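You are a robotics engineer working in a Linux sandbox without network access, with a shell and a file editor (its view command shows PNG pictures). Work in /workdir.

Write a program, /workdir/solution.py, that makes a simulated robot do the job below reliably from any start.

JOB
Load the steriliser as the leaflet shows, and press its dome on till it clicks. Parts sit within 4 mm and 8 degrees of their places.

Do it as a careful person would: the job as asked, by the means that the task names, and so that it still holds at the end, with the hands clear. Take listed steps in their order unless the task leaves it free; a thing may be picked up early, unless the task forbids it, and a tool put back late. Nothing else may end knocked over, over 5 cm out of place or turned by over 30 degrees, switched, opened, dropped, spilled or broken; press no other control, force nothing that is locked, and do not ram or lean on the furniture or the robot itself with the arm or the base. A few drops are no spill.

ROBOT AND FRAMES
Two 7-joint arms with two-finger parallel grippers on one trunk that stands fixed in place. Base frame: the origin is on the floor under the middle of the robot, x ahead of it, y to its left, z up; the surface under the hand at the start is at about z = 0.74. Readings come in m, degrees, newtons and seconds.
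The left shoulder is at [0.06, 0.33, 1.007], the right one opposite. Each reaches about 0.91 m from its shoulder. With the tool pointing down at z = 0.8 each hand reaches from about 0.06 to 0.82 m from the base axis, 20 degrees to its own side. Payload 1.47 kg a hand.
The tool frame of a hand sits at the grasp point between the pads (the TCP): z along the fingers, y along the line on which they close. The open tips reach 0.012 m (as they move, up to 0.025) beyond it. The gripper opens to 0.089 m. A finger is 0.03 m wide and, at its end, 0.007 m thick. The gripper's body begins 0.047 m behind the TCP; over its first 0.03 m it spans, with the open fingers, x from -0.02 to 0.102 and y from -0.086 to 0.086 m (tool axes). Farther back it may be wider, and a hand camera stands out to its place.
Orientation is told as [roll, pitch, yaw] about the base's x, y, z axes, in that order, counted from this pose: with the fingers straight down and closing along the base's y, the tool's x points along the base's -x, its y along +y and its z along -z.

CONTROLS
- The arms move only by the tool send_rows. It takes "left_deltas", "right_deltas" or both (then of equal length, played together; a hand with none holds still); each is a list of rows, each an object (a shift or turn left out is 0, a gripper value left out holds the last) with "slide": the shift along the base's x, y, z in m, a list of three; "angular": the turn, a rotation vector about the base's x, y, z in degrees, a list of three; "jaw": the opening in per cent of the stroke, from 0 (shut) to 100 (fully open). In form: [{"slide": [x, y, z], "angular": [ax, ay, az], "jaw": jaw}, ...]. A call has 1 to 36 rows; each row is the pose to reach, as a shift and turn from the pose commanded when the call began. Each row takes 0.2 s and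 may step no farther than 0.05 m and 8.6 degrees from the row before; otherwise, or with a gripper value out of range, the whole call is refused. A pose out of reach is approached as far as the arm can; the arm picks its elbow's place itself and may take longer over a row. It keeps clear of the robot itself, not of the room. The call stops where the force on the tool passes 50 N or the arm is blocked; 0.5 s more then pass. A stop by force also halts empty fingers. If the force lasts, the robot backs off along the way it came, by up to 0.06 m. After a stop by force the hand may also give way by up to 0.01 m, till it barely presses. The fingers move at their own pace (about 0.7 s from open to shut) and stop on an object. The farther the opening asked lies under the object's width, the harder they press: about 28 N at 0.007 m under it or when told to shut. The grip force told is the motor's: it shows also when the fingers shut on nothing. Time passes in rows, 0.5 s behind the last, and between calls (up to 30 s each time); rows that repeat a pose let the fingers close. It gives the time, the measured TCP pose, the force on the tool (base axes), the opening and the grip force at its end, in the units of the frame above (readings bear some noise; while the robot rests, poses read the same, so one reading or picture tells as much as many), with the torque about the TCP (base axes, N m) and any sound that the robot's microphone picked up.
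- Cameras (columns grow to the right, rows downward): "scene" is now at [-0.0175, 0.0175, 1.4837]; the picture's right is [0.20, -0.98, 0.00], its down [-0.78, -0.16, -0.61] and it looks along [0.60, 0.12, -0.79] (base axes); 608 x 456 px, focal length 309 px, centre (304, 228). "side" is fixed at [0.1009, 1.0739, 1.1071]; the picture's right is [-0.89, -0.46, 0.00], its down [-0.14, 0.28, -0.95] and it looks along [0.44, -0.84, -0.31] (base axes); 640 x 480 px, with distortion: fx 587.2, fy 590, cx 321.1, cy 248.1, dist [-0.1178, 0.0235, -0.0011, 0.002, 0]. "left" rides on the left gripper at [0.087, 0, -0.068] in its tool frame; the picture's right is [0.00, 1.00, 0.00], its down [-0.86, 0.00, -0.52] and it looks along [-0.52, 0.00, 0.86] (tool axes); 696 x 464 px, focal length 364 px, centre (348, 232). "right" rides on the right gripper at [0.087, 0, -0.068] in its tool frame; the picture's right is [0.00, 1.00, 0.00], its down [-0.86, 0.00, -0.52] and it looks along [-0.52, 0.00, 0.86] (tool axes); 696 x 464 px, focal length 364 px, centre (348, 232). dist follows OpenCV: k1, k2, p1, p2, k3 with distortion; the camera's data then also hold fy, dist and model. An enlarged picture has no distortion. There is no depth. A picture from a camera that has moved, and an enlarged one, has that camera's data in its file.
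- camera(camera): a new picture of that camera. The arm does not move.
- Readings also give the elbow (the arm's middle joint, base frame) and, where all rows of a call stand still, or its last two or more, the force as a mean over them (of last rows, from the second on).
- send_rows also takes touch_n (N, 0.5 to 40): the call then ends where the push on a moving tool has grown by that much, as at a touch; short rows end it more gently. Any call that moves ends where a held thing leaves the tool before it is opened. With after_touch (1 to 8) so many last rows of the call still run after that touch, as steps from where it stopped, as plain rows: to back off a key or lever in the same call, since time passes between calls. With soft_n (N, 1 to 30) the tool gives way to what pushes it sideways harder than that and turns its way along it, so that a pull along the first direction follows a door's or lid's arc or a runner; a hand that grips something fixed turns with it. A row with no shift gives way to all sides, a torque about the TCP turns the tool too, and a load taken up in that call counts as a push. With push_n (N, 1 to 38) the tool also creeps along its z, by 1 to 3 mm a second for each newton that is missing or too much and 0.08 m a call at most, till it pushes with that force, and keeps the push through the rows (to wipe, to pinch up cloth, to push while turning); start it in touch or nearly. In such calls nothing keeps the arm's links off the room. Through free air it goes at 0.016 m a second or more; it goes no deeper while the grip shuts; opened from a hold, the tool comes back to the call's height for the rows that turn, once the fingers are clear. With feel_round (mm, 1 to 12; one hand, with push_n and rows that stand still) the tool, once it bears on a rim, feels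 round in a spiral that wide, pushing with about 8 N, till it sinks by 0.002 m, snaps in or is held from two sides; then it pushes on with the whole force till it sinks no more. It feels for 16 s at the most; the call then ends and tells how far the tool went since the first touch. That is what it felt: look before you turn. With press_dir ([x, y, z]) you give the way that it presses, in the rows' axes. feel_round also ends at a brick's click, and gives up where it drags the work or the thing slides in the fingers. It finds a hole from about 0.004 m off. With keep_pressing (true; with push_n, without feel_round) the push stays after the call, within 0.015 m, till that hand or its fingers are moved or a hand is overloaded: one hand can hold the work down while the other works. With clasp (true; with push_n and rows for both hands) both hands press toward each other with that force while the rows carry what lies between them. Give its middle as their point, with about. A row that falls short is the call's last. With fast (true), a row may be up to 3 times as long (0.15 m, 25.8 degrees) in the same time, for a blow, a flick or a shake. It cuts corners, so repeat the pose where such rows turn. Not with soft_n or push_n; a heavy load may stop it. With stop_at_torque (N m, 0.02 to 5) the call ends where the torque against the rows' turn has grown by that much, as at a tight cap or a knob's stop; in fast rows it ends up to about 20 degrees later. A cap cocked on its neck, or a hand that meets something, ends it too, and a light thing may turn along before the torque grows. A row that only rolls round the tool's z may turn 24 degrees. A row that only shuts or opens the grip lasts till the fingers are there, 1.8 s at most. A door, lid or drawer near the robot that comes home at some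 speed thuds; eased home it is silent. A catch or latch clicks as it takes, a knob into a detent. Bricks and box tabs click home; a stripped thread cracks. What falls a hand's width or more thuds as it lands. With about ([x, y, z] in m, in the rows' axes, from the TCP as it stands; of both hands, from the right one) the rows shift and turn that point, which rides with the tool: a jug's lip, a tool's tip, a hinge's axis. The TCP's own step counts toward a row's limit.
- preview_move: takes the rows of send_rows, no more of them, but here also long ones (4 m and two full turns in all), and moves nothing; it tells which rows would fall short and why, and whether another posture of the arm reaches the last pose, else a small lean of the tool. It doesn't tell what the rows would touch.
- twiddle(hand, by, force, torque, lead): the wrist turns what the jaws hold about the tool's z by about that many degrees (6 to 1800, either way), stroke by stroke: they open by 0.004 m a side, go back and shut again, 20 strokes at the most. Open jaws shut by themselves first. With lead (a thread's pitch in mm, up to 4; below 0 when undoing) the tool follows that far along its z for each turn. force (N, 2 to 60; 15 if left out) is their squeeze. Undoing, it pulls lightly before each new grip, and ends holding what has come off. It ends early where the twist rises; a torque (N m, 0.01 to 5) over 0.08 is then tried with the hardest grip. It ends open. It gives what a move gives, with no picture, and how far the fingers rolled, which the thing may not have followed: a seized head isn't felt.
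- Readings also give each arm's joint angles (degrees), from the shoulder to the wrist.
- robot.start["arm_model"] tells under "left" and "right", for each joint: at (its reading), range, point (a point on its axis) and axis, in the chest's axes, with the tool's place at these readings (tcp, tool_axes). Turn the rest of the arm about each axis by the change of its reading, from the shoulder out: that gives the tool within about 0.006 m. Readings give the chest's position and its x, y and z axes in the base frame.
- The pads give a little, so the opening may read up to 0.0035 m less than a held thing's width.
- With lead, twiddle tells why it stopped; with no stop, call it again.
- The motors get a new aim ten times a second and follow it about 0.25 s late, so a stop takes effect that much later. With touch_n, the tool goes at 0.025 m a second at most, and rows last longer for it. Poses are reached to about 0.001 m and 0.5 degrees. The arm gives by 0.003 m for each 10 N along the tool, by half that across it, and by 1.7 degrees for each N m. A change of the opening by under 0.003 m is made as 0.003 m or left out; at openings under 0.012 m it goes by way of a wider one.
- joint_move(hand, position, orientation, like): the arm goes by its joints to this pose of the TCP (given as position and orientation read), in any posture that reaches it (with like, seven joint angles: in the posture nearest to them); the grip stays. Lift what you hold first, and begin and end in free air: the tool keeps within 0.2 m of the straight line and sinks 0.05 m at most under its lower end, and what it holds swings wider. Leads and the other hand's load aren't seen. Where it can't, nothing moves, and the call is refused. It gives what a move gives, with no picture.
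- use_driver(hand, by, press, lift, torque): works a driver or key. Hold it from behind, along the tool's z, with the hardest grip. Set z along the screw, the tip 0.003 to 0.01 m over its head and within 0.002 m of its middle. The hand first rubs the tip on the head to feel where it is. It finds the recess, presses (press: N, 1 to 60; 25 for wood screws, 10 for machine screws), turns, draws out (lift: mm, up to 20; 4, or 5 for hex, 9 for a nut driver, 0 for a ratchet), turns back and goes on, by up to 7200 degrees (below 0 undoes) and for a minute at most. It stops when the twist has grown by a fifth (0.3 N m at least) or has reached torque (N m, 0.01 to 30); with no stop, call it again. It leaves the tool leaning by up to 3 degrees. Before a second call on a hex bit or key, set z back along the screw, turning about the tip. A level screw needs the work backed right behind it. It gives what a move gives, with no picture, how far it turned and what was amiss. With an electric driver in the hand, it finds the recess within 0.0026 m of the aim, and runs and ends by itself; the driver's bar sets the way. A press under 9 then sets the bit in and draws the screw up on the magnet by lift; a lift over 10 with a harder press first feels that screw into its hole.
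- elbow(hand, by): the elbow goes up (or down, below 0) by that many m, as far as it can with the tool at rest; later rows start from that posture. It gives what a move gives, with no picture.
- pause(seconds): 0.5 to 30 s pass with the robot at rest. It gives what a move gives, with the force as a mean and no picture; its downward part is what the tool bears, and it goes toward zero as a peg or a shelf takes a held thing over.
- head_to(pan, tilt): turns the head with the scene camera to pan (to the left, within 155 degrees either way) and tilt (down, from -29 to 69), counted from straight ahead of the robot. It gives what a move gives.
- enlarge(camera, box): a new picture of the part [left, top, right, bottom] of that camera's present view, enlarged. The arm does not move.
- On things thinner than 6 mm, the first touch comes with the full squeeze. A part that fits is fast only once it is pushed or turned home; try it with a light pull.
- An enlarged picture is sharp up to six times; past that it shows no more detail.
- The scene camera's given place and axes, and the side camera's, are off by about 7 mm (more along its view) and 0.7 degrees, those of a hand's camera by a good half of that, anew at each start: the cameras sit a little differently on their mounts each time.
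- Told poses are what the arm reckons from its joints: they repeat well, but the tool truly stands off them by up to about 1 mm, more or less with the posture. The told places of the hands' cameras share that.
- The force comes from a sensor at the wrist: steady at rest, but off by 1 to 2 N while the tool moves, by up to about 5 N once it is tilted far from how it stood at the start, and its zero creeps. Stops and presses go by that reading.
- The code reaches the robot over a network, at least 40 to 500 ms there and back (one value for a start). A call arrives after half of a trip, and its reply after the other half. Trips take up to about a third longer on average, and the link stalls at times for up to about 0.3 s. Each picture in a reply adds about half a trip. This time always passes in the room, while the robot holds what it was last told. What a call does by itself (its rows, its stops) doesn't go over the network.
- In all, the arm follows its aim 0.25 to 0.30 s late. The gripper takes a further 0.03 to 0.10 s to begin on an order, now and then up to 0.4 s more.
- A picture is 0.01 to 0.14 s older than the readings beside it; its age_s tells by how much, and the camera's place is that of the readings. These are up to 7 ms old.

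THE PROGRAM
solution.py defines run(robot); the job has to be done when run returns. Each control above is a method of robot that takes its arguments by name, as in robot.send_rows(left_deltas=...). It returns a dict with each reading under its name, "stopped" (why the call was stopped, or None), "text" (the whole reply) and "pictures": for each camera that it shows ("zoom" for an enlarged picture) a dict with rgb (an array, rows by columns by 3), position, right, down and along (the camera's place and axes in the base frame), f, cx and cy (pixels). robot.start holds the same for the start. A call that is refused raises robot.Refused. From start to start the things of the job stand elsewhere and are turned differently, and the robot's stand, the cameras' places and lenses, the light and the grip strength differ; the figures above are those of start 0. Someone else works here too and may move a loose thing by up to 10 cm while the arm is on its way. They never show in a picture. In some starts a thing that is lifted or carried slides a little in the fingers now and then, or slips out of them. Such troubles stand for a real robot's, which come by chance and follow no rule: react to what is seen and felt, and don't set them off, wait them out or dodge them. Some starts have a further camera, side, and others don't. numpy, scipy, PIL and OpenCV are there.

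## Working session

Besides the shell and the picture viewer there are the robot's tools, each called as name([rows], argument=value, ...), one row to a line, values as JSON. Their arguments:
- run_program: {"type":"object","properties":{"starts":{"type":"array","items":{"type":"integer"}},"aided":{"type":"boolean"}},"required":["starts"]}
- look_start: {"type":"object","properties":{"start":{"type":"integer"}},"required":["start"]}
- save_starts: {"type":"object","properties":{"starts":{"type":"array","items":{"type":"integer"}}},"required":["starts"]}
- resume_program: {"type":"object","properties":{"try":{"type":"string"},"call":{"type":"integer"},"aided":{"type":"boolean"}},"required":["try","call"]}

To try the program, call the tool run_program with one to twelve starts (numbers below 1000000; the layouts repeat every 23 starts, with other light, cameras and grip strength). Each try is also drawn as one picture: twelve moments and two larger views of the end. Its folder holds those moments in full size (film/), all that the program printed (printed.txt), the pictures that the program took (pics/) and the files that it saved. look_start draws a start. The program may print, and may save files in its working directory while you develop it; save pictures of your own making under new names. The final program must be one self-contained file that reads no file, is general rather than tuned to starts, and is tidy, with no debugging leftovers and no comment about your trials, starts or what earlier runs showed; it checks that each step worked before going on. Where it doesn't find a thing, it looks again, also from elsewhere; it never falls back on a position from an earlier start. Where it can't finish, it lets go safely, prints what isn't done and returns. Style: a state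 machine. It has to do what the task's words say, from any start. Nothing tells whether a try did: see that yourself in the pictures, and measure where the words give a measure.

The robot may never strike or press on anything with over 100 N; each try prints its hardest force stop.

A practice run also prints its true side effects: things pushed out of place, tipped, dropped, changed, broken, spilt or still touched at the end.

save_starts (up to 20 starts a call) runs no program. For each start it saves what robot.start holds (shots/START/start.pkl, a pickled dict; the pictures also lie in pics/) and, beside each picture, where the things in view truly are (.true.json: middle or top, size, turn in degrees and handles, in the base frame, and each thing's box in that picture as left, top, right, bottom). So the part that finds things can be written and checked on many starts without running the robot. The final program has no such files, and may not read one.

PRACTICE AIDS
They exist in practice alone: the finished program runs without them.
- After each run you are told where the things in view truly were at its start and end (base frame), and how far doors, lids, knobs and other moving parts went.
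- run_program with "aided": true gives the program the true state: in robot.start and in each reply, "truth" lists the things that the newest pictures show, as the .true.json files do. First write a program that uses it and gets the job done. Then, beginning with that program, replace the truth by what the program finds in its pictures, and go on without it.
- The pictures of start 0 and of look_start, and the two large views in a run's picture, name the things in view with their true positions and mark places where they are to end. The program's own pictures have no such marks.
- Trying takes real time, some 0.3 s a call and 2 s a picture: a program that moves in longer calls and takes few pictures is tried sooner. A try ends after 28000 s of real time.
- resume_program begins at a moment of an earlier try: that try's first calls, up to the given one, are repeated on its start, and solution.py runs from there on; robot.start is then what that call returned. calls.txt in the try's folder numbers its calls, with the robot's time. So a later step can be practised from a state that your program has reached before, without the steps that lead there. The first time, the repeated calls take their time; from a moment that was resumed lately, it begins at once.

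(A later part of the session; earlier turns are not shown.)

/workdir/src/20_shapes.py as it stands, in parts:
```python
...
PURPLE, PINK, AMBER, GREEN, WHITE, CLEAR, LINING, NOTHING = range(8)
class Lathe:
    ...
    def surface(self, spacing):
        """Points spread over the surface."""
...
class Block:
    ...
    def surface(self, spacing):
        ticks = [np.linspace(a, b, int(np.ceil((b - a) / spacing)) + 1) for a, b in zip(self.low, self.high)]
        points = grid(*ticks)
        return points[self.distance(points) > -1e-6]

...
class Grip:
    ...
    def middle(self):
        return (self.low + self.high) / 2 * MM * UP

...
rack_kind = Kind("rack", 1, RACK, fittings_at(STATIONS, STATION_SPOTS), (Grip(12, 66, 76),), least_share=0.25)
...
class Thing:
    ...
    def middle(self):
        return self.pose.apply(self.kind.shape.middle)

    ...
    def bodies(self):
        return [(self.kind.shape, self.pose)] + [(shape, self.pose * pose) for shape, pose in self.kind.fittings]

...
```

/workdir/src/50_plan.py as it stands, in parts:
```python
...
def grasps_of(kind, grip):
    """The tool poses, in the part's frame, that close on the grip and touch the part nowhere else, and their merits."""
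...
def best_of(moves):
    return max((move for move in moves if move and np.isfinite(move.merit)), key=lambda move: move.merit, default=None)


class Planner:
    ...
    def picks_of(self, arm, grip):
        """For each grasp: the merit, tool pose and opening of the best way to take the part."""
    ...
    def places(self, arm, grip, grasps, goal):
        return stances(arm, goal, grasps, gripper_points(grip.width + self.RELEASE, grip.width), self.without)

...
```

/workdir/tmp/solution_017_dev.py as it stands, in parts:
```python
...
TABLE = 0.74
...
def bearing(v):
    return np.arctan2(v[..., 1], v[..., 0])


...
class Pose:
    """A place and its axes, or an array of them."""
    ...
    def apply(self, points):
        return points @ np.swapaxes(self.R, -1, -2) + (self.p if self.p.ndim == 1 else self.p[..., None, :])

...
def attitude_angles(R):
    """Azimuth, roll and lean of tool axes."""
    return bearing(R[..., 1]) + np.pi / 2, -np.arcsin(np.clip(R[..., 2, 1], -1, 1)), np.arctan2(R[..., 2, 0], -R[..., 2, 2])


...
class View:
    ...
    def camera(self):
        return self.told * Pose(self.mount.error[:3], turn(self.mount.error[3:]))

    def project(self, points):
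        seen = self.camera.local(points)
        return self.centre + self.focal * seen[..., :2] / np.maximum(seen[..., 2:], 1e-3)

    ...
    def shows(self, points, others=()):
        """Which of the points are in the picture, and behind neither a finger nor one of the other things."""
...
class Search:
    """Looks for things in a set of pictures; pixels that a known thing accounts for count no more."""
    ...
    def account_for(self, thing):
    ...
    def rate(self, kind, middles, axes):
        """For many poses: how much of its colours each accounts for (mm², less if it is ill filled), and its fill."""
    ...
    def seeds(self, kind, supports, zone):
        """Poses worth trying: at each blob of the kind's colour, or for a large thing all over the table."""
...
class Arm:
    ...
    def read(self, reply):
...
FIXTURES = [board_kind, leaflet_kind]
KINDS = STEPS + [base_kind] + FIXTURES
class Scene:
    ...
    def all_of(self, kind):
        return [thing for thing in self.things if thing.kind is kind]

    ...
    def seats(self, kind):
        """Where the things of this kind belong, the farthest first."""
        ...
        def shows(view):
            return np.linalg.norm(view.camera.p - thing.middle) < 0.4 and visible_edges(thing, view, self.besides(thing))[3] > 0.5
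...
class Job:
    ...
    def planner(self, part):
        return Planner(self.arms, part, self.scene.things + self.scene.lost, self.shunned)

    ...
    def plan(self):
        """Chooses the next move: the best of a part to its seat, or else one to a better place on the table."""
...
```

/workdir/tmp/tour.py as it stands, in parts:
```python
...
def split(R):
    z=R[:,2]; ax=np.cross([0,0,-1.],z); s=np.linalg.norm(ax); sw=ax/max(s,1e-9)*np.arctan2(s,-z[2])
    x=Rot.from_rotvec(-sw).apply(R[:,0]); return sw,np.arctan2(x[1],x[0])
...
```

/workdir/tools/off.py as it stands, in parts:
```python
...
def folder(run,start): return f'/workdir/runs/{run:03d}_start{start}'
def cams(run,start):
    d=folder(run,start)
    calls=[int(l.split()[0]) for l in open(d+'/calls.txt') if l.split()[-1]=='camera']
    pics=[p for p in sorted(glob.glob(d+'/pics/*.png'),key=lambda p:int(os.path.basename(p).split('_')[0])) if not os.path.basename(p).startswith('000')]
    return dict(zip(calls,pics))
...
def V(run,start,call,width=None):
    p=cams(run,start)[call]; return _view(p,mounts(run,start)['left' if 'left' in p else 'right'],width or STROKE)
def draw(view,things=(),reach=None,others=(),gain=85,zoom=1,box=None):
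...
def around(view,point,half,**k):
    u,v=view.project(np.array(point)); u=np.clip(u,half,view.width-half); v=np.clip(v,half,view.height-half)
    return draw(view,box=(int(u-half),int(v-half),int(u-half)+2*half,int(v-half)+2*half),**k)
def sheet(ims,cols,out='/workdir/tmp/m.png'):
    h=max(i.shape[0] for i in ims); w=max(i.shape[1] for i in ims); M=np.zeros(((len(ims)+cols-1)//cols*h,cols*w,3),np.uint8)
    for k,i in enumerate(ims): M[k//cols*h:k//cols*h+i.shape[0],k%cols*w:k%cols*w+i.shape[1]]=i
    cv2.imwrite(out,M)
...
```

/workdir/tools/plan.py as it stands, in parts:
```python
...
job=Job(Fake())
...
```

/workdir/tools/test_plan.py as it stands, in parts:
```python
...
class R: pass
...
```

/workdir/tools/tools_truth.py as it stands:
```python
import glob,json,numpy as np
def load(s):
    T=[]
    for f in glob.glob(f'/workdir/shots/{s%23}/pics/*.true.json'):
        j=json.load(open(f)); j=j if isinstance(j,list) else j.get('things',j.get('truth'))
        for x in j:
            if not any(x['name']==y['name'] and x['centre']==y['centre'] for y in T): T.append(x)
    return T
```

```bash
cd /workdir && cat src/35_search.py; grep -v '^$' runs/018_start18/printed.txt | cut -c1-700 | sed -n '1,6p;30,48p'
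```

```text
# ---------------------------------------------------------------- finding things

class Stencil:
    """Points where a thing shows its colours (weighted by area) and a fringe where it does not (negative)."""

    def __init__(self, points, colours, weights, revolves):
        self.points, self.colours, self.weights = np.array(points), np.array(colours), np.array(weights)
        self.revolves = revolves

    @staticmethod
    def of_lathe(shape, colours, fringe):
        """One set of points for every ten degrees between the line of sight and the axis."""
        sets = []
        for polar in np.radians(np.clip(np.arange(0, 181, 10), 2, 178)):
            toward = np.array([np.sin(polar), 0, np.cos(polar)])
            eye = shape.middle + 0.4 * toward
            ticks = np.linspace(-1.1, 1.1, 90) * shape.size
            u, v = (t.ravel()[:, None] for t in np.meshgrid(ticks, ticks))
            rays = -0.4 * toward + u * np.array([0, 1, 0]) + v * np.cross(toward, [0, 1, 0])
            seen, depth = shape.cast(eye, rays)
            hits = np.nonzero(np.isin(seen, colours))[0]
            area = max(len(hits), 1) * (ticks[1] - ticks[0]) ** 2 / MM ** 2
            border, normals, border_colours = shape.edges(eye)
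            border = border + fringe * normals
            beside = shape.cast(eye, border - eye)[0]
            outside = np.nonzero(np.isin(border_colours, colours[:2]) & (beside != border_colours))[0]
            if not len(hits) or not len(outside):
                sets.append((np.zeros((110, 3)), np.zeros(110, int), np.zeros(110)))
                continue
            shuffle = np.random.default_rng(0).permutation
            hits, outside = np.resize(shuffle(hits), 80), np.resize(shuffle(outside), 30)
            sets.append((np.concatenate([eye + rays[hits] * depth[hits, None], border[outside]]),
                         np.concatenate([seen[hits], border_colours[outside]]),
                         np.concatenate([np.full(80, area / 80), np.full(30, -0.6 * area / 30)])))
        return Stencil(*zip(*sets), revolves=True)

    @staticmethod
    def of_sheet(inside, outside, area):
        weights = [area / len(inside)] * len(inside) + [-area / len(outside)] * len(outside)
        return Stencil([np.concatenate([inside, outside])], [[WHITE] * len(weights)], [weights], revolves=False)

    def placed(self, middles, axes, shape, eye):
        """The points, colours and weights for many poses. For a sheet, the axes are its x axes."""
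        if self.revolves:
            toward = unit(eye - middles)
            which = np.rint(angle_between(toward, axes) / 10).astype(int)
            z = axes
            x = unit(toward - dot(toward, z)[:, None] * z + 1e-9)
        else:
            which, x, z = np.zeros(len(axes), int), axes, np.broadcast_to(UP, axes.shape)
        frames = np.stack([x, np.cross(z, x), z], axis=1)
        return middles[:, None] + (self.points[which] - shape.middle) @ frames, self.colours[which], self.weights[which]


@dataclass
class Habit:
    """How a kind of thing looks and lies; anchors (radius, height in mm) are the middles of its coloured patches."""
    stencil: Stencil
    axes: np.ndarray
    colour: int = WHITE
    anchors: list = ()
    least_fill: float = 0.6


def make_habits():
    along, side = np.linspace(-180, 180, 13), np.linspace(15, 135, 5)
    board = Stencil.of_sheet(
        MM * np.concatenate([grid([-28, -12, 12, 28], along, [9]), grid([-18, -6, 6, 18], [-191, -186, 186, 191], [9])]),
        MM * np.concatenate([grid([-50, -38, 38, 50], along, [6]), grid([-18, -6, 6, 18], [-210, -201, 201, 210], [6])]), 25000)
    leaflet = Stencil.of_sheet(
        CARD.apply(MM * np.concatenate([grid([0], along, [6, 14]), grid([0], [-203, -195, 195, 203], side)])),
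        np.concatenate([MM * grid([-10], along, [0]), CARD.apply(MM * grid([0], [-220, 220], side))]), 40000)
    return {
        collar_kind: Habit(Stencil.of_lathe(COLLAR, [PURPLE], 3 * MM), directions([0, 35, 90, 180], 12), PURPLE, [(0, 10)]),
        teat_kind: Habit(Stencil.of_lathe(TEAT, [AMBER], 3 * MM), directions([0, 45, 110], 12), AMBER, [(0, 12)]),
        soother_kind: Habit(Stencil.of_lathe(SOOTHER, [PINK, AMBER, WHITE], 3 * MM), directions([0, 40, 60, 129, 180], 12),
                            PINK, [(0, 28)], 0.5),
        bottle_kind: Habit(Stencil.of_lathe(BOTTLE, [PURPLE], 4 * MM), directions([0, 90], 24), PURPLE,
                           [(19, 34), (19, 100)], 0.25),
        dome_kind: Habit(Stencil.of_lathe(DOME, [GREEN], 4 * MM), UP[None], least_fill=0.3),
        rack_kind: Habit(Stencil.of_lathe(RACK, [GREEN], 6 * MM), UP[None], least_fill=0.35),
        base_kind: Habit(Stencil.of_lathe(BASE, [WHITE], 8 * MM), UP[None], least_fill=0.4),
        board_kind: Habit(board, heading(np.radians(np.arange(-90, 90, 7.5))), least_fill=0.4),
        leaflet_kind: Habit(leaflet, heading(np.radians(np.arange(-40, 41, 8))), least_fill=0.4),
    }


class Search:
    """Looks for things in a set of pictures; pixels that a known thing accounts for count no more."""
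    FIELD = np.array([[0.22, -0.72], [1.2, 0.85]])

    def __init__(self, habits, views, known=()):
        self.habits, self.views = habits, views
        self.free = [view.open.copy() for view in views]
        self.random = np.random.default_rng(1)
        for thing in known:
            self.account_for(thing)

    def account_for(self, thing):
        shape = thing.kind.shape
        colours = [WHITE, *shape.colours] if isinstance(shape, Lathe) else [PURPLE, PINK, AMBER, GREEN, WHITE]
        outline = np.concatenate([pose.apply(body.surface(0.02)) for body, pose in thing.bodies()])
        for view, free in zip(self.views, self.free):
            ahead = outline[view.camera.local(outline)[:, 2] > 0.02]
            if len(ahead):
                mask = np.zeros(free.shape, np.uint8)
                cv2.fillConvexPoly(mask, cv2.convexHull(np.clip(view.project(ahead), -5000, 5000).astype(np.int32)), 1)
                free[(cv2.dilate(mask, np.ones((7, 7), np.uint8)) > 0) & np.isin(view.labels, colours)] = False

    def rate(self, kind, middles, axes):
        """For many poses: how much of its colours each accounts for (mm², less if it is ill filled), and its fill."""
        habit = self.habits[kind]
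        hit, seen, spilt = np.zeros((3, len(middles)))
        for view, free in zip(self.views, self.free):
            for part in np.array_split(np.arange(len(middles)), len(middles) // 2000 + 1):
                points, colours, weights = habit.stencil.placed(middles[part], axes[part], kind.shape, view.camera.p)
                where = view.index(view.project(points))
                nearness = np.minimum(1, 0.45 / np.linalg.norm(middles[part] - view.camera.p, axis=1)) ** 2
                weights = weights * free[where] * nearness[:, None]
                match = view.labels[where] == colours
                seen[part] += np.maximum(weights, 0).sum(axis=1)
                hit[part] += (np.maximum(weights, 0) * match).sum(axis=1)
                spilt[part] -= (np.minimum(weights, 0) * match).sum(axis=1)
        area = np.maximum(hit - spilt, 0)
        fill = area / np.maximum(seen, 100)
        return area * fill, fill

    def seeds(self, kind, supports, zone):
        """Poses worth trying: at each blob of the kind's colour, or for a large thing all over the table."""
        habit, shape = self.habits[kind], kind.shape
        middles, axes = [np.zeros((0, 3))], [np.zeros((0, 3))]
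        for support in supports:
            if habit.anchors:
                heights = support - shape.lowest(habit.axes)
                for view, free in zip(self.views, self.free):
                    pixels = view.blobs((view.labels == habit.colour) & free, 15)[0][:, None]
                    back = -view.rays(pixels)
                    outward = unit(back - dot(back, habit.axes)[..., None] * habit.axes)
                    for radius, height in np.array(habit.anchors) * MM:
                        patch = radius * outward + height * habit.axes
                        origins = view.at_height(pixels, heights + patch[..., 2]) - patch
                        middles.append((origins + shape.middle[2] * habit.axes).reshape(-1, 3))
                        axes.append(np.tile(habit.axes, (len(pixels), 1)))
            else:
                pitch = 0.015 if habit.stencil.revolves else 0.025
                spots = grid(*(np.arange(a, b, pitch) for a, b in self.FIELD.T), [support + shape.middle[2]])
                middles.append(np.repeat(spots, len(habit.axes), axis=0))
                axes.append(np.tile(habit.axes, (len(spots), 1)))
        middles, axes = np.concatenate(middles), np.concatenate(axes)
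        keep = np.all((middles[:, :2] > self.FIELD[0]) & (middles[:, :2] < self.FIELD[1]), axis=1)
        if zone is not None:
            keep &= np.linalg.norm(middles[:, :2] - zone[0][:2], axis=1) < zone[1]
        return middles[keep], axes[keep]

    def polish(self, kind, middle, axis):
        """Climbs to the best pose near by."""
        habit = self.habits[kind]
        tumbles = habit.stencil.revolves and len(habit.axes) > 1
        shifts, lean = np.diag([1, 1, 0.5 * tumbles]) * (7 if habit.anchors else 12) * MM, 0.15 * tumbles
        if not habit.stencil.revolves:
            shifts, lean = np.array([12 * axis, 50 * np.cross(UP, axis), 0 * UP]) * MM, np.array([0.06, 0.06, 0])
        elif kind is bottle_kind:
            lean = np.array([0.12, 0.12, 0.03]) * (abs(axis[2]) < 0.9)
        for scale in 0.72 ** np.arange(8 if habit.anchors else 11):
            noise = self.random.normal(size=(2, 70, 3)) * scale
            noise[:, 0] = 0
            middles, axes = middle + noise[0] @ shifts, unit(axis + noise[1] * lean)
            if habit.stencil.revolves:
                floor = TABLE - 2 * MM - kind.shape.lowest(axes) + kind.shape.middle[2] * axes[:, 2]
                middles[:, 2] = np.maximum(middles[:, 2], floor)
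            merits, fills = self.rate(kind, middles, axes)
            best = np.argmax(merits)
            middle, axis = middles[best], axes[best]
        return merits[best], fills[best], middle, axis

    def best_of(self, kind, middles, axes):
        """Tries each way of lying at the most promising spots; gives the merit and pose of the best, or None."""
        merits = self.rate(kind, middles, axes)[0]
        offers = []
        for _ in range(3):
            if not np.any(merits > 20):
                break
            near = np.linalg.norm(middles - middles[np.argmax(merits)], axis=1) < max(0.02, 0.3 * kind.shape.size)
            for slope in np.unique(axes[near & (merits > 0.3 * merits.max()), 2]):
                seed = np.argmax(merits * near * (axes[:, 2] == slope))
                offers.append(self.polish(kind, middles[seed], axes[seed]))
            merits[near] = 0
        offers = [offer for offer in offers if offer[0] > 100 and offer[1] > self.habits[kind].least_fill]
        if not offers:
            return None
        merit, _, middle, axis = max(offers, key=lambda offer: offer[0])
        pose = Pose.along(middle, axis) if self.habits[kind].stencil.revolves else Pose.flat(*middle, bearing(axis))
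        return merit, Thing(kind, pose.moved(-pose.R @ kind.shape.middle))

    def find(self, wanted, supports=(TABLE, TABLE + 12 * MM), zone=None):
        """Looks for the kinds in the list (one entry a thing) and takes the plainest first."""
        wanted, found = list(wanted), []
        pools = {kind: self.seeds(kind, supports, zone) for kind in dict.fromkeys(wanted)}
        offers = {kind: self.best_of(kind, *pool) for kind, pool in pools.items()}
        while any(offers.values()):
            thing = max(filter(None, offers.values()), key=lambda offer: offer[0])[1]
            self.account_for(thing)
            found.append(thing)
            wanted.remove(thing.kind)
            for kind, offer in offers.items():
                if offer and (kind is thing.kind or np.linalg.norm(offer[1].middle - thing.middle) < 0.15):
                    offers[kind] = self.best_of(kind, *pools[kind]) if kind in wanted else None
        return found
SURVEY #0 t0
    mounts ['[0.0 -2.3 -0.9 -0.2 -0.2 0.3]', '[-3.9 -3.5 2.7 0.3 0.2 0.2]']
CALIBRATE #16 t21
    mounts ['[-0.5 -1.4 -1.2 -0.1 -0.1 0.4]', '[-3.3 -3.4 2.0 0.3 0.2 0.3]']
    base e[1.8 0.7 -0.3] T0/0; rack e[1.7 -0.2 -0.1] T0/0 y0.1; dome e[1.0 0.2 0.5] T0/0; collar e[1.6 -0.1 -0.1] T0/0; teat e[1.6 0.2 0.8] T0/0; teat e[1.0 -0.4 0.7] T0/0; soother e[1.3 0.2 0.5] T0/0; soother e[1.5 0.1 -0.1] T0/0; collar e[0.5 0.0 -0.4] T0/0; bottle e[1.6 0.3 -0.4] T0/0; collar e[2.3 -1.1 -1.3] T110/0; teat e[1.5 -0.5 0.5] T0/0; bottle e[1.6 -0.0 -0.2] T0/0; bottle e[1.2 0.4 0.0] T0/0; leaflet e[0.3 4.9 0.0] T0/0; board e[2.5 -1.9 0.0] T0/0
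MOVE #25 t66 left rack at [0.655 0.311 0.779] T0 -> [0.591 0.003 0.758] T0 merit -7.2 r12 open 37 att [-4. -0.  0.] cpu4.2
    fit#103 collar e[0.9 0.4 0.0] T0/0 moved[0.0 -0.2 -0.2] 0.0deg s0.80/0.51
MOVE #103 t201 right collar at [ 0.572 -0.464  0.749] T110 -> [0.56  0.22  0.761] T90 RELAY merit -15.7 r21 open 55 att [-25.  -0.   0.] cpu1.9
APPROACH #103 t201
    fit#108 collar e[0.3 -0.1 -1.2] T110/0 moved[-2.0 1.0 0.0] 1.1deg s0.26/0.38
    LOST collar e[2.3 -1.1 -1.3] T110/0 [ 0.572 -0.464  0.749]
SEARCH #108 t209
    TRUTH#112 collar is at [0.57, -0.463, 0.75] T0
    fit#116 collar e[1.1 -0.6 -2.2] T134/0 moved[-1.2 0.6 -0.9] 24.2deg s0.50
    fit#116 collar e[0.1 -0.2 -1.2] T50/0 moved[-2.2 0.9 0.1] 20.1deg s0.45
    FOUND ['collar e[1.1 -0.6 -2.2] T134/0[ 0.571 -0.464  0.748]'] MISSING []
MOVE #116 t221 right collar at [ 0.571 -0.464  0.748] T134 -> [0.56  0.22  0.761] T90 RELAY merit -15.7 r21 open 55 att [-21.   0. -14.] cpu0.8
APPROACH #116 t221
    fit#119 collar e[0.7 -0.6 -1.9] T135/0 moved[-0.4 -0.0 0.3] 1.5deg s0.35/0.24
      #124 send_ r n1 p[0.5671, -0.4621, 0.7692] w0.0425 g21.7 F[-0.2, 0.4, 0.0] 
    held#126 collar e[2.2 -0.8 -0.3] T180/0 moved[1.5 -0.2 1.8] 45.8deg s0.90 n15
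SET_ASIDE #126 t236
    held#127 collar e[1.8 -0.7 -1.0] T179/0 moved[-0.4 0.1 -0.7] 1.0deg s0.83 n1
SET_ASIDE #127 t236
    held#128 collar e[1.8 -0.6 -0.9] T179/0 moved[-0.0 0.0 0.0] 0.1deg s0.81 n1
```

```bash
cd /workdir && cat > tmp/a.py <<'E'
exec(open('tools/off.py').read())
c=cams(18,18); print([(k,os.path.basename(v)) for k,v in c.items()][:40])
p=[.571,-.463,.75]; ims=[]
for k in c:
    if k>119: break
    v=V(18,18,k)
    if v.shows(np.array([p]))[0] and np.linalg.norm(v.camera.p-p)<.7:
        im=around(v,p,40,zoom=3); 
        u,w=v.project(np.array(p)); u=int(np.clip(u,40,v.width-40)-40); w=int(np.clip(w,40,v.height-40)-40)
        lab=(v.labels[w:w+80,u:u+80]==PURPLE)*200+(v.hints[w:w+80,u:u+80]==PURPLE)*55
        ims.append(np.vstack([im,cv2.resize(np.dstack([lab]*3).astype(np.uint8),(240,240),interpolation=0)])); print(k)
sheet(ims,6)
E
python3 tmp/a.py
```

```text
[(1, '001_left.png'), (2, '002_right.png'), (4, '004_right.png'), (6, '007_right.png'), (8, '009_right.png'), (12, '014_left.png'), (14, '017_left.png'), (16, '019_left.png'), (18, '022_left.png'), (20, '024_left.png'), (23, '028_right.png'), (25, '031_right.png'), (29, '036_left.png'), (36, '046_left.png'), (40, '050_left.png'), (49, '062_left.png'), (51, '064_left.png'), (53, '067_left.png'), (57, '072_right.png'), (64, '080_right.png'), (69, '086_right.png'), (78, '097_right.png'), (84, '104_right.png'), (90, '111_right.png'), (95, '117_right.png'), (103, '126_right.png'), (108, '131_right.png'), (112, '136_right.png'), (114, '138_right.png'), (116, '140_right.png'), (119, '144_right.png'), (126, '151_right.png'), (127, '152_right.png'), (128, '153_right.png'), (129, '155_right.png'), (130, '156_right.png'), (131, '157_right.png')]
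2
8
23
53
108
112
114
116
119
```

View /workdir/tmp/m.png

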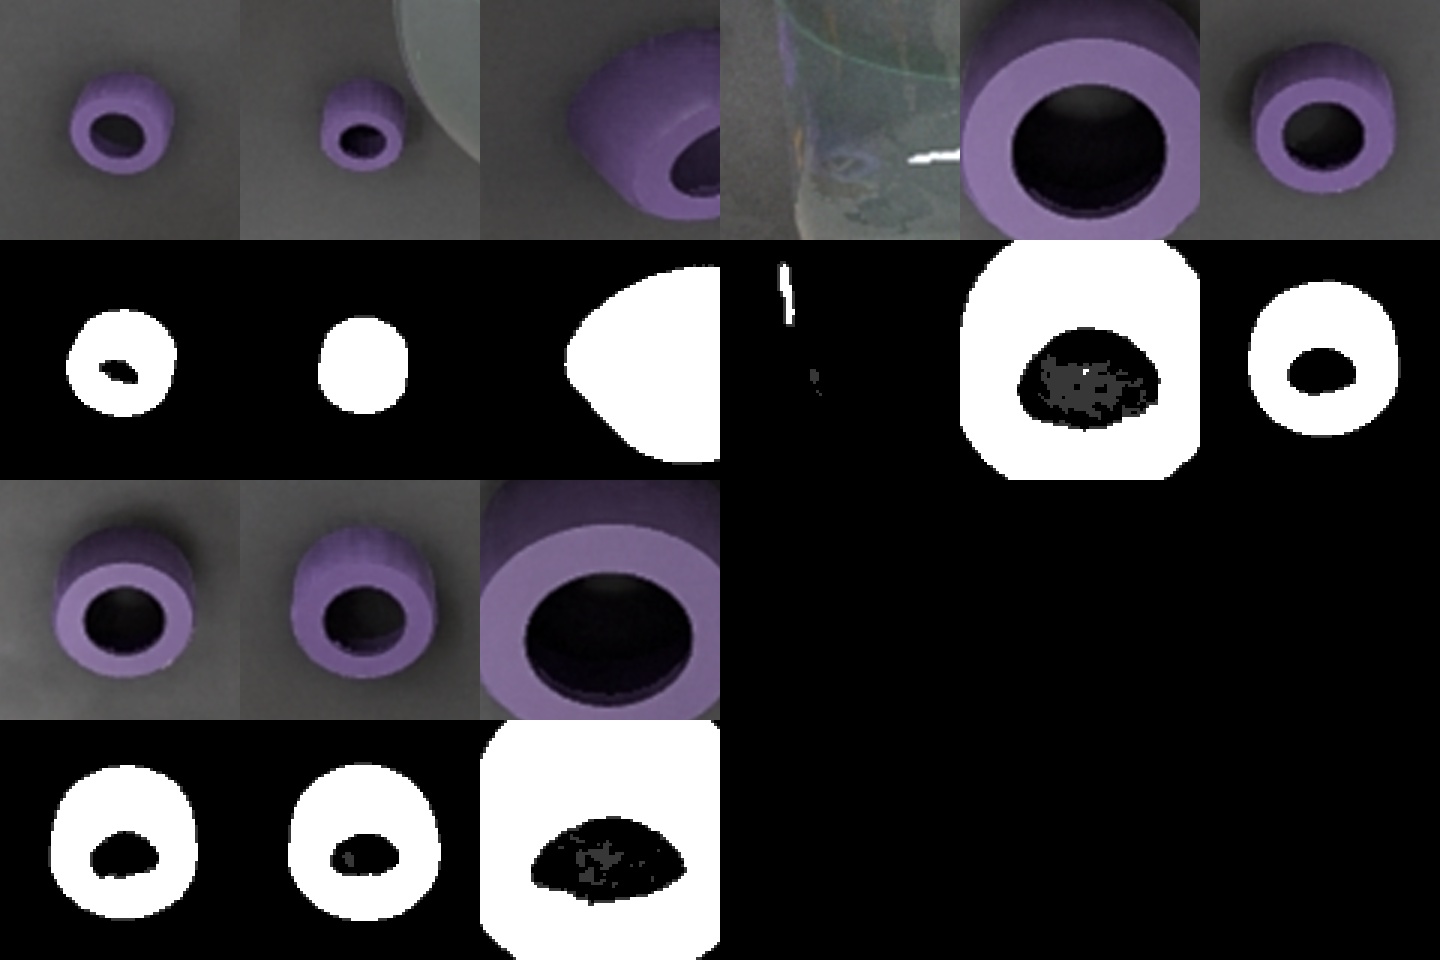

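```bash
cd /workdir && cat >> tools/plan.py <<'E'
def records(run,start):
    f=open(folder(run,start)+'/dump.pkl','rb')
    while True:
        try: yield pickle.load(f)
        except EOFError: return
_KIND={k.name:k for k in KINDS}
def things_of(ts): return [Thing(_KIND[n],Pose(p,R)) for n,p,R in ts]
def scene_at(run,start,n):
    r=[r for r in records(run,start) if r['state']=='plan' and r['n']<=n][-1]; sc=job.scene
    sc.things,sc.lost,sc.table=things_of(r['things']),things_of(r['lost']),r['table']; job.step=None; job.move=None; return sc
E
cat > tmp/a.py <<'E'
exec(open('tools/plan.py').read())
sc=scene_at(18,2,30)
for t in sc.things: print(t.kind.name,t.middle.round(3),round(float(t.pose.tilt)),np.degrees(bearing(t.pose.R[:,0])).round())
rack=sc.all_of(rack_kind)[0]; P=job.planner(rack); seat=sc.seats(rack_kind)[0]
g,h=grasps_of(rack_kind,rack_kind.grips[0]); print(len(h))
for arm in job.arms:
    pk=np.array([p[0] for p in P.picks_of(arm,rack_kind.grips[0])]); pl=P.places(arm,rack_kind.grips[0],g,seat)[0]
    lean=np.degrees(attitude_angles(g.R)[2]).round()
    for L in np.unique(lean): print(arm.side,L,(lean==L).sum(),pk[lean==L].max().round(1),pl[lean==L].max().round(1))
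E
python3 tmp/a.py; grep -v '^$' runs/018_start2/printed.txt | sed -n 5p
```

```text
base [0.736 0.082 0.761] 0 0.0
rack [0.768 0.409 0.779] 0 -145.0
dome [ 0.724 -0.258  0.819] 0 0.0
collar [ 0.534 -0.121  0.75 ] 0 -168.0
collar [ 0.53  -0.006  0.75 ] 0 -74.0
teat [ 0.461 -0.173  0.76 ] 0 -69.0
teat [ 0.465 -0.091  0.76 ] 0 102.0
collar [ 0.495 -0.281  0.75 ] 0 90.0
soother [0.572 0.334 0.76 ] 39 -167.0
soother [ 0.486 -0.016  0.755] 58 79.0
teat [ 0.506 -0.391  0.759] 0 65.0
bottle [0.552 0.44  0.806] 0 -0.0
bottle [0.474 0.34  0.796] 0 0.0
bottle [0.493 0.548 0.796] 0 -0.0
leaflet [0.59  0.297 0.742] 0 1.0
board [0.986 0.125 0.745] 0 3.0
1150
left -90.0 12 -inf -inf
left -80.0 3 -inf -inf
left -70.0 45 -inf -inf
left -60.0 70 -inf -inf
left -50.0 70 -inf -inf
left -40.0 70 -inf -inf
left -30.0 70 -inf -inf
left -20.0 71 -inf -inf
left -10.0 71 -7.1 -inf
left 0.0 72 -inf -inf
left 10.0 71 -6.7 -inf
left 20.0 71 -inf -inf
left 30.0 70 -inf -inf
left 40.0 70 -inf -inf
left 50.0 70 -inf -inf
left 60.0 70 -inf -inf
left 70.0 71 -inf -inf
left 80.0 71 -inf -inf
left 90.0 29 -inf -inf
left 100.0 3 -inf -inf
right -90.0 12 -inf -inf
right -80.0 3 -inf -inf
right -70.0 45 -inf -inf
right -60.0 70 -inf -inf
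right -50.0 70 -inf -inf
right -40.0 70 -inf -5.5
right -30.0 70 -inf -18.6
right -20.0 71 -inf -inf
right -10.0 71 -inf -inf
right 0.0 72 -inf -inf
right 10.0 71 -inf -inf
right 20.0 71 -inf -inf
right 30.0 70 -inf -17.4
right 40.0 70 -inf -4.4
right 50.0 70 -inf -5.0
right 60.0 70 -inf -6.1
right 70.0 71 -inf -inf
right 80.0 71 -inf -inf
right 90.0 29 -inf -inf
right 100.0 3 -inf -inf
    base e[-1.0 1.3 0.0] T0/0; rack e[0.4 0.9 -0.3] T0/0 y0.1; dome e[-0.4 1.1 -0.2] T0/0; collar e[-0.9 1.6 -0.3] T0/0; collar e[-0.8 1.0 -0.1] T0/0; teat e[-0.9 1.1 0.9] T0/0; teat e[-1.0 1.8 0.9] T0/0; collar e[-1.0 1.8 -0.4] T0/0; soother e[-0.3 1.0 0.8] T39/40; soother e[-0.3 2.0 1.1] T58/59; teat e[-0.9 1.0 0.4] T0/0; bottle e[-0.0 1.3 -0.5] T0/0; bottle e[-0.1 1.4 0.1] T0/0; bottle e[0.4 1.9 0.2] T0/0; leaflet e[-464.4 152.7 0.0] T0/0; board e[460.8 -175.2 0.0] T0/0
```

```bash
cd /workdir && cat > tmp/a.py <<'E'
exec(open('tools/plan.py').read())
c=[k for k in cams(18,2) if k<=18]; print(c)
ims=[]
for k in c:
    v=V(18,2,k); im=draw(v); im[v.labels==WHITE]=(0,0,255); ims.append(cv2.resize(im,None,fx=.6,fy=.6))
sheet(ims,3)
import tools_truth
for s in range(20):
    T=tools_truth.load(s); print(s,[(x['name'][:4],np.round(x['centre'],2).tolist(),x['yaw']) for x in T if x['name'] in('leaflet','draining board','steriliser base')])
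E
python3 tmp/a.py
```

```text
[1, 2, 6, 8, 10, 14, 16, 18]
0 [('ster', [0.63, 0.18, 0.76], 57.0), ('drai', [0.42, 0.35, 0.76], -90.0)]
1 [('ster', [0.64, 0.05, 0.76], -81.0), ('drai', [0.42, 0.25, 0.76], -90.0)]
2 [('ster', [0.74, 0.08, 0.76], -112.0), ('drai', [0.52, 0.3, 0.76], -90.0)]
3 [('ster', [0.74, 0.06, 0.76], -77.0), ('drai', [0.52, 0.25, 0.76], -90.0)]
4 [('ster', [0.76, 0.19, 0.76], 87.0), ('drai', [0.57, 0.4, 0.76], -90.0)]
5 [('ster', [0.68, 0.17, 0.76], -96.0), ('drai', [0.49, 0.37, 0.76], -93.0)]
6 [('ster', [0.65, 0.15, 0.76], -90.0), ('drai', [0.48, 0.35, 0.76], -90.0)]
7 [('ster', [0.74, 0.11, 0.76], -97.0), ('drai', [0.52, 0.3, 0.76], -90.0)]
8 [('ster', [0.74, 0.21, 0.76], -94.0), ('drai', [0.54, 0.41, 0.76], -88.0)]
9 [('ster', [0.63, 0.11, 0.76], -102.0), ('drai', [0.39, 0.32, 0.76], -89.0)]
10 [('ster', [0.63, 0.1, 0.76], 179.0), ('drai', [0.42, 0.25, 0.76], -90.0)]
11 [('ster', [0.72, 0.22, 0.76], -103.0), ('drai', [0.52, 0.35, 0.76], -90.0)]
12 [('ster', [0.67, 0.17, 0.76], -164.0), ('drai', [0.48, 0.35, 0.76], -90.0)]
13 [('ster', [0.7, 0.11, 0.76], -97.0), ('drai', [0.48, 0.3, 0.76], -90.0)]
14 [('ster', [0.67, 0.09, 0.76], 86.0), ('drai', [0.45, 0.28, 0.76], -88.0)]
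15 [('ster', [0.67, 0.21, 0.76], -88.0), ('drai', [0.48, 0.4, 0.76], -90.0)]
16 [('ster', [0.75, 0.09, 0.76], -175.0), ('drai', [0.52, 0.3, 0.76], -90.0)]
17 [('ster', [0.72, 0.03, 0.76], -79.0), ('drai', [0.52, 0.25, 0.76], -90.0)]
18 [('ster', [0.59, 0.0, 0.76], -90.0), ('drai', [0.42, 0.2, 0.76], -90.0)]
19 [('ster', [0.61, 0.04, 0.76], -93.0), ('drai', [0.42, 0.25, 0.76], -90.0)]
```

View /workdir/tmp/m.png

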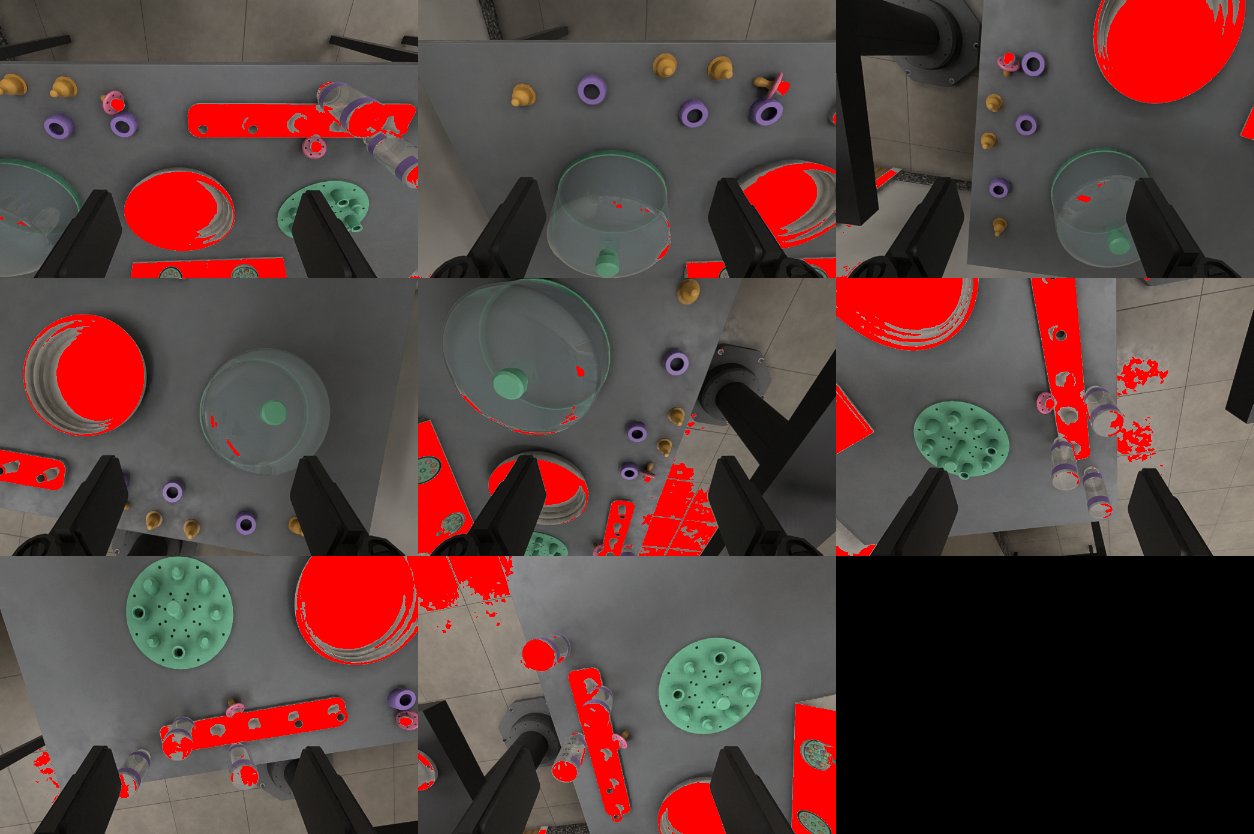

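```bash
cd /workdir && cat tools/surv.py; cat > tmp/a.py <<'E'
exec(open('tools/plan.py').read())
H=job.scene.habits
for run in (17,18):
  for d in sorted(glob.glob(f'runs/{run:03d}_start*')):
    s=int(d.split('start')[1]); rs=[r for r in records(run,s) if r['n']<45]
    vs=[V(run,s,r['n']) for r in rs if r['state']=='survey']
    known=[t for t in things_of([r for r in rs if r['state']=='plan'][0]['things']) if t.kind not in FIXTURES]
    S=Search(H,vs,known); o=[]
    def off(k):
        r=S.best_of(k,*S.seeds(k,[TABLE],None))
        if not r: o.append(k.name+' none'); return
        m,t=r; o.append(f"{k.name} {m:.0f} f{S.rate(k,t.middle[None],t.pose.R[None,:,0])[1][0]:.2f} {t.middle[:2].round(2)} {np.degrees(bearing(t.pose.R[:,0])):.0f}"); return t
    off(leaflet_kind); b=off(board_kind); S.account_for(b); off(leaflet_kind); S.free=Search(H,vs,known+[b]).free; off(board_kind)
    print(run,s,' | '.join(o),flush=True)
E
python3 tmp/a.py
```

```text
"""offline first_sight on the first 8 pictures of tries: surv.py RUN starts..."""
exec(open('/workdir/tools/off.py').read())
import tools_truth
run=int(sys.argv[1]); sc=Scene()
for s in map(int,sys.argv[2:]):
    M={h:Mount() for h in('left','right')}; sc.things=[]; t0=time.time()
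    vs=[_view(p,M['left' if 'left' in p else 'right'],STROKE) for p in list(cams(run,s).values())[:8]]
    sc.first_sight(vs); T=tools_truth.load(s); out=[]
    for t in sc.things:
        c=[x for x in T if t.kind.name in x['name'].split()[-1]]
        if not c: continue
        x=min(c,key=lambda x:np.linalg.norm(x['centre']-t.middle)); e=(t.middle-x['centre'])*1000
        if t.kind in FIXTURES: e[2]=0
        if np.linalg.norm(e)>6 or abs(t.pose.tilt-x['tilt'])>6 and t.kind not in FIXTURES: out.append(f"{t.kind.name} e{e.round()} T{t.pose.tilt:.0f}/{x['tilt']}")
    print(s,round(time.time()-t0),'missing',[k.name for k in sc.missing()],out,flush=True)
17 0 leaflet 78556 f0.94 [0.91 0.14] 0 | board 48961 f0.78 [0.43 0.35] -0 | leaflet 79810 f0.95 [0.91 0.14] 0 | board 11586 f0.43 [0.85 0.13] -0
17 11 leaflet 64242 f0.64 [0.59 0.34] 1 | board 73604 f0.87 [0.53 0.35] -0 | leaflet 33504 f0.92 [1.03 0.16] 10 | board 5886 f0.42 [0.96 0.16] 10
17 12 leaflet 66720 f0.96 [0.96 0.16] -2 | board 69319 f0.91 [0.48 0.35] -0 | leaflet 67023 f0.96 [0.96 0.16] -2 | board 10885 f0.44 [0.89 0.16] -2
17 13 leaflet 58373 f0.92 [0.97 0.05] -8 | board 64071 f0.87 [0.48 0.3 ] 1 | leaflet 58731 f0.92 [0.97 0.05] -8 | board 11160 f0.46 [0.91 0.08] -8
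17 14 leaflet 68717 f0.97 [0.95 0.12] -9 | board 65365 f0.89 [0.45 0.27] 2 | leaflet 68578 f0.98 [0.95 0.12] -9 | board 11675 f0.45 [0.89 0.13] -9
17 3 leaflet 55601 f0.68 [0.59 0.22] 0 | board 58787 f0.87 [0.52 0.25] 0 | leaflet 42563 f1.00 [1.03 0.15] -9 | board 12839 f0.57 [0.96 0.15] -8
17 5 leaflet 63431 f0.92 [0.94 0.27] 1 | board 65859 f0.85 [0.49 0.37] -3 | leaflet 64629 f0.93 [0.94 0.26] 1 | board 11968 f0.45 [0.87 0.26] 1
17 7 leaflet 44238 f0.56 [0.59 0.31] 1 | board 47179 f0.73 [0.53 0.3 ] 0 | leaflet 29125 f0.69 [1.   0.01] 3 | board 10107 f0.45 [0.93 0.03] 2
17 8 leaflet 41310 f0.96 [1.01 0.31] -5 | board 52362 f0.79 [0.54 0.41] 2 | leaflet 40879 f0.95 [1.01 0.31] -5 | board 8713 f0.48 [0.95 0.32] -5
17 9 leaflet 78459 f0.92 [0.91 0.03] 3 | board 53747 f0.90 [0.39 0.32] 0 | leaflet 76907 f0.92 [0.91 0.03] 3 | board 6294 f0.48 [0.99 0.21] -84
18 1 leaflet 86653 f0.98 [0.9  0.11] 1 | board 67214 f0.91 [0.43 0.25] 0 | leaflet 87234 f0.98 [0.9  0.11] 1 | board 12486 f0.43 [0.84 0.09] 1
18 10 leaflet 68355 f0.99 [0.94 0.11] -3 | board 43034 f0.76 [0.42 0.25] -0 | leaflet 69096 f0.99 [0.94 0.11] -3 | board 12306 f0.47 [0.88 0.11] -2
18 15 leaflet 50167 f0.97 [0.97 0.29] -13 | board 67894 f0.90 [0.47 0.4 ] 0 | leaflet 50189 f0.97 [0.97 0.29] -13 | board 9316 f0.45 [0.9  0.29] -13
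18 16 leaflet 66062 f0.68 [0.59 0.31] 1 | board 81194 f0.92 [0.52 0.3 ] 0 | leaflet 31876 f0.81 [ 1.03 -0.01] -8 | board 7388 f0.42 [ 0.96 -0.02] -5
18 17 leaflet 57257 f0.62 [0.59 0.26] -0 | board 75163 f0.88 [0.52 0.25] 0 | leaflet 51460 f0.92 [1.01 0.  ] -0 | board 11656 f0.50 [ 0.94 -0.01] -0
18 18 leaflet 61647 f0.87 [ 0.94 -0.07] 1 | board 53091 f0.90 [0.43 0.2 ] -0 | leaflet 61411 f0.87 [ 0.94 -0.07] 1 | board 13025 f0.44 [ 0.87 -0.06] 0
18 19 leaflet 51464 f0.68 [ 0.85 -0.05] 2 | board 53802 f0.84 [0.42 0.25] -0 | leaflet 51464 f0.68 [ 0.85 -0.05] 2 | board 9188 f0.51 [0.95 0.13] -89
18 2 leaflet 58762 f0.68 [0.59 0.29] -1 | board 59485 f0.85 [0.52 0.3 ] 1 | leaflet 33620 f1.00 [1.05 0.14] 4 | board 9186 f0.53 [0.98 0.13] 4
18 4 leaflet 48082 f0.59 [0.64 0.42] -1 | board 69646 f0.86 [0.57 0.4 ] -1 | leaflet 34052 f0.99 [1.08 0.31] 9 | board 13648 f0.68 [1.01 0.31] 9
18 6 leaflet 66081 f0.68 [0.54 0.34] 0 | board 73233 f0.90 [0.48 0.35] -0 | leaflet 49717 f0.99 [1.01 0.17] -12 | board 9935 f0.49 [0.94 0.19] -11
```

```bash
cd /workdir && cat > tmp/a.py <<'E'
exec(open('tools/plan.py').read())
ims=[]
for run,s in ((18,19),(17,7)):
    rs=[r for r in records(run,s) if r['n']<45]
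    t=[t for t in things_of([r for r in rs if r['state']=='plan'][0]['things']) if t.kind is leaflet_kind][0]; print(t.pose.p,np.degrees(bearing(t.pose.R[:,0])))
    pts=np.concatenate([p.apply(b.surface(.02)) for b,p in t.bodies()[1:]]); vs=[V(run,s,r['n']) for r in rs if r['state']=='survey']
    for v in sorted(vs,key=lambda v:-v.shows(pts).sum())[:3]:
        im=draw(v); im[v.labels==WHITE,0]=0
        for u,w in v.project(pts[v.shows(pts)]): cv2.circle(im,(int(u),int(w)),2,(0,0,255),-1)
        ims.append(cv2.resize(im,None,fx=.65,fy=.65))
sheet(ims,3)
E
python3 tmp/a.py
```

```text
[ 0.74847105 -0.04689679  0.74      ] 0.024101548659104972
[0.9026205  0.01002152 0.74      ] 2.8618788176892114
```

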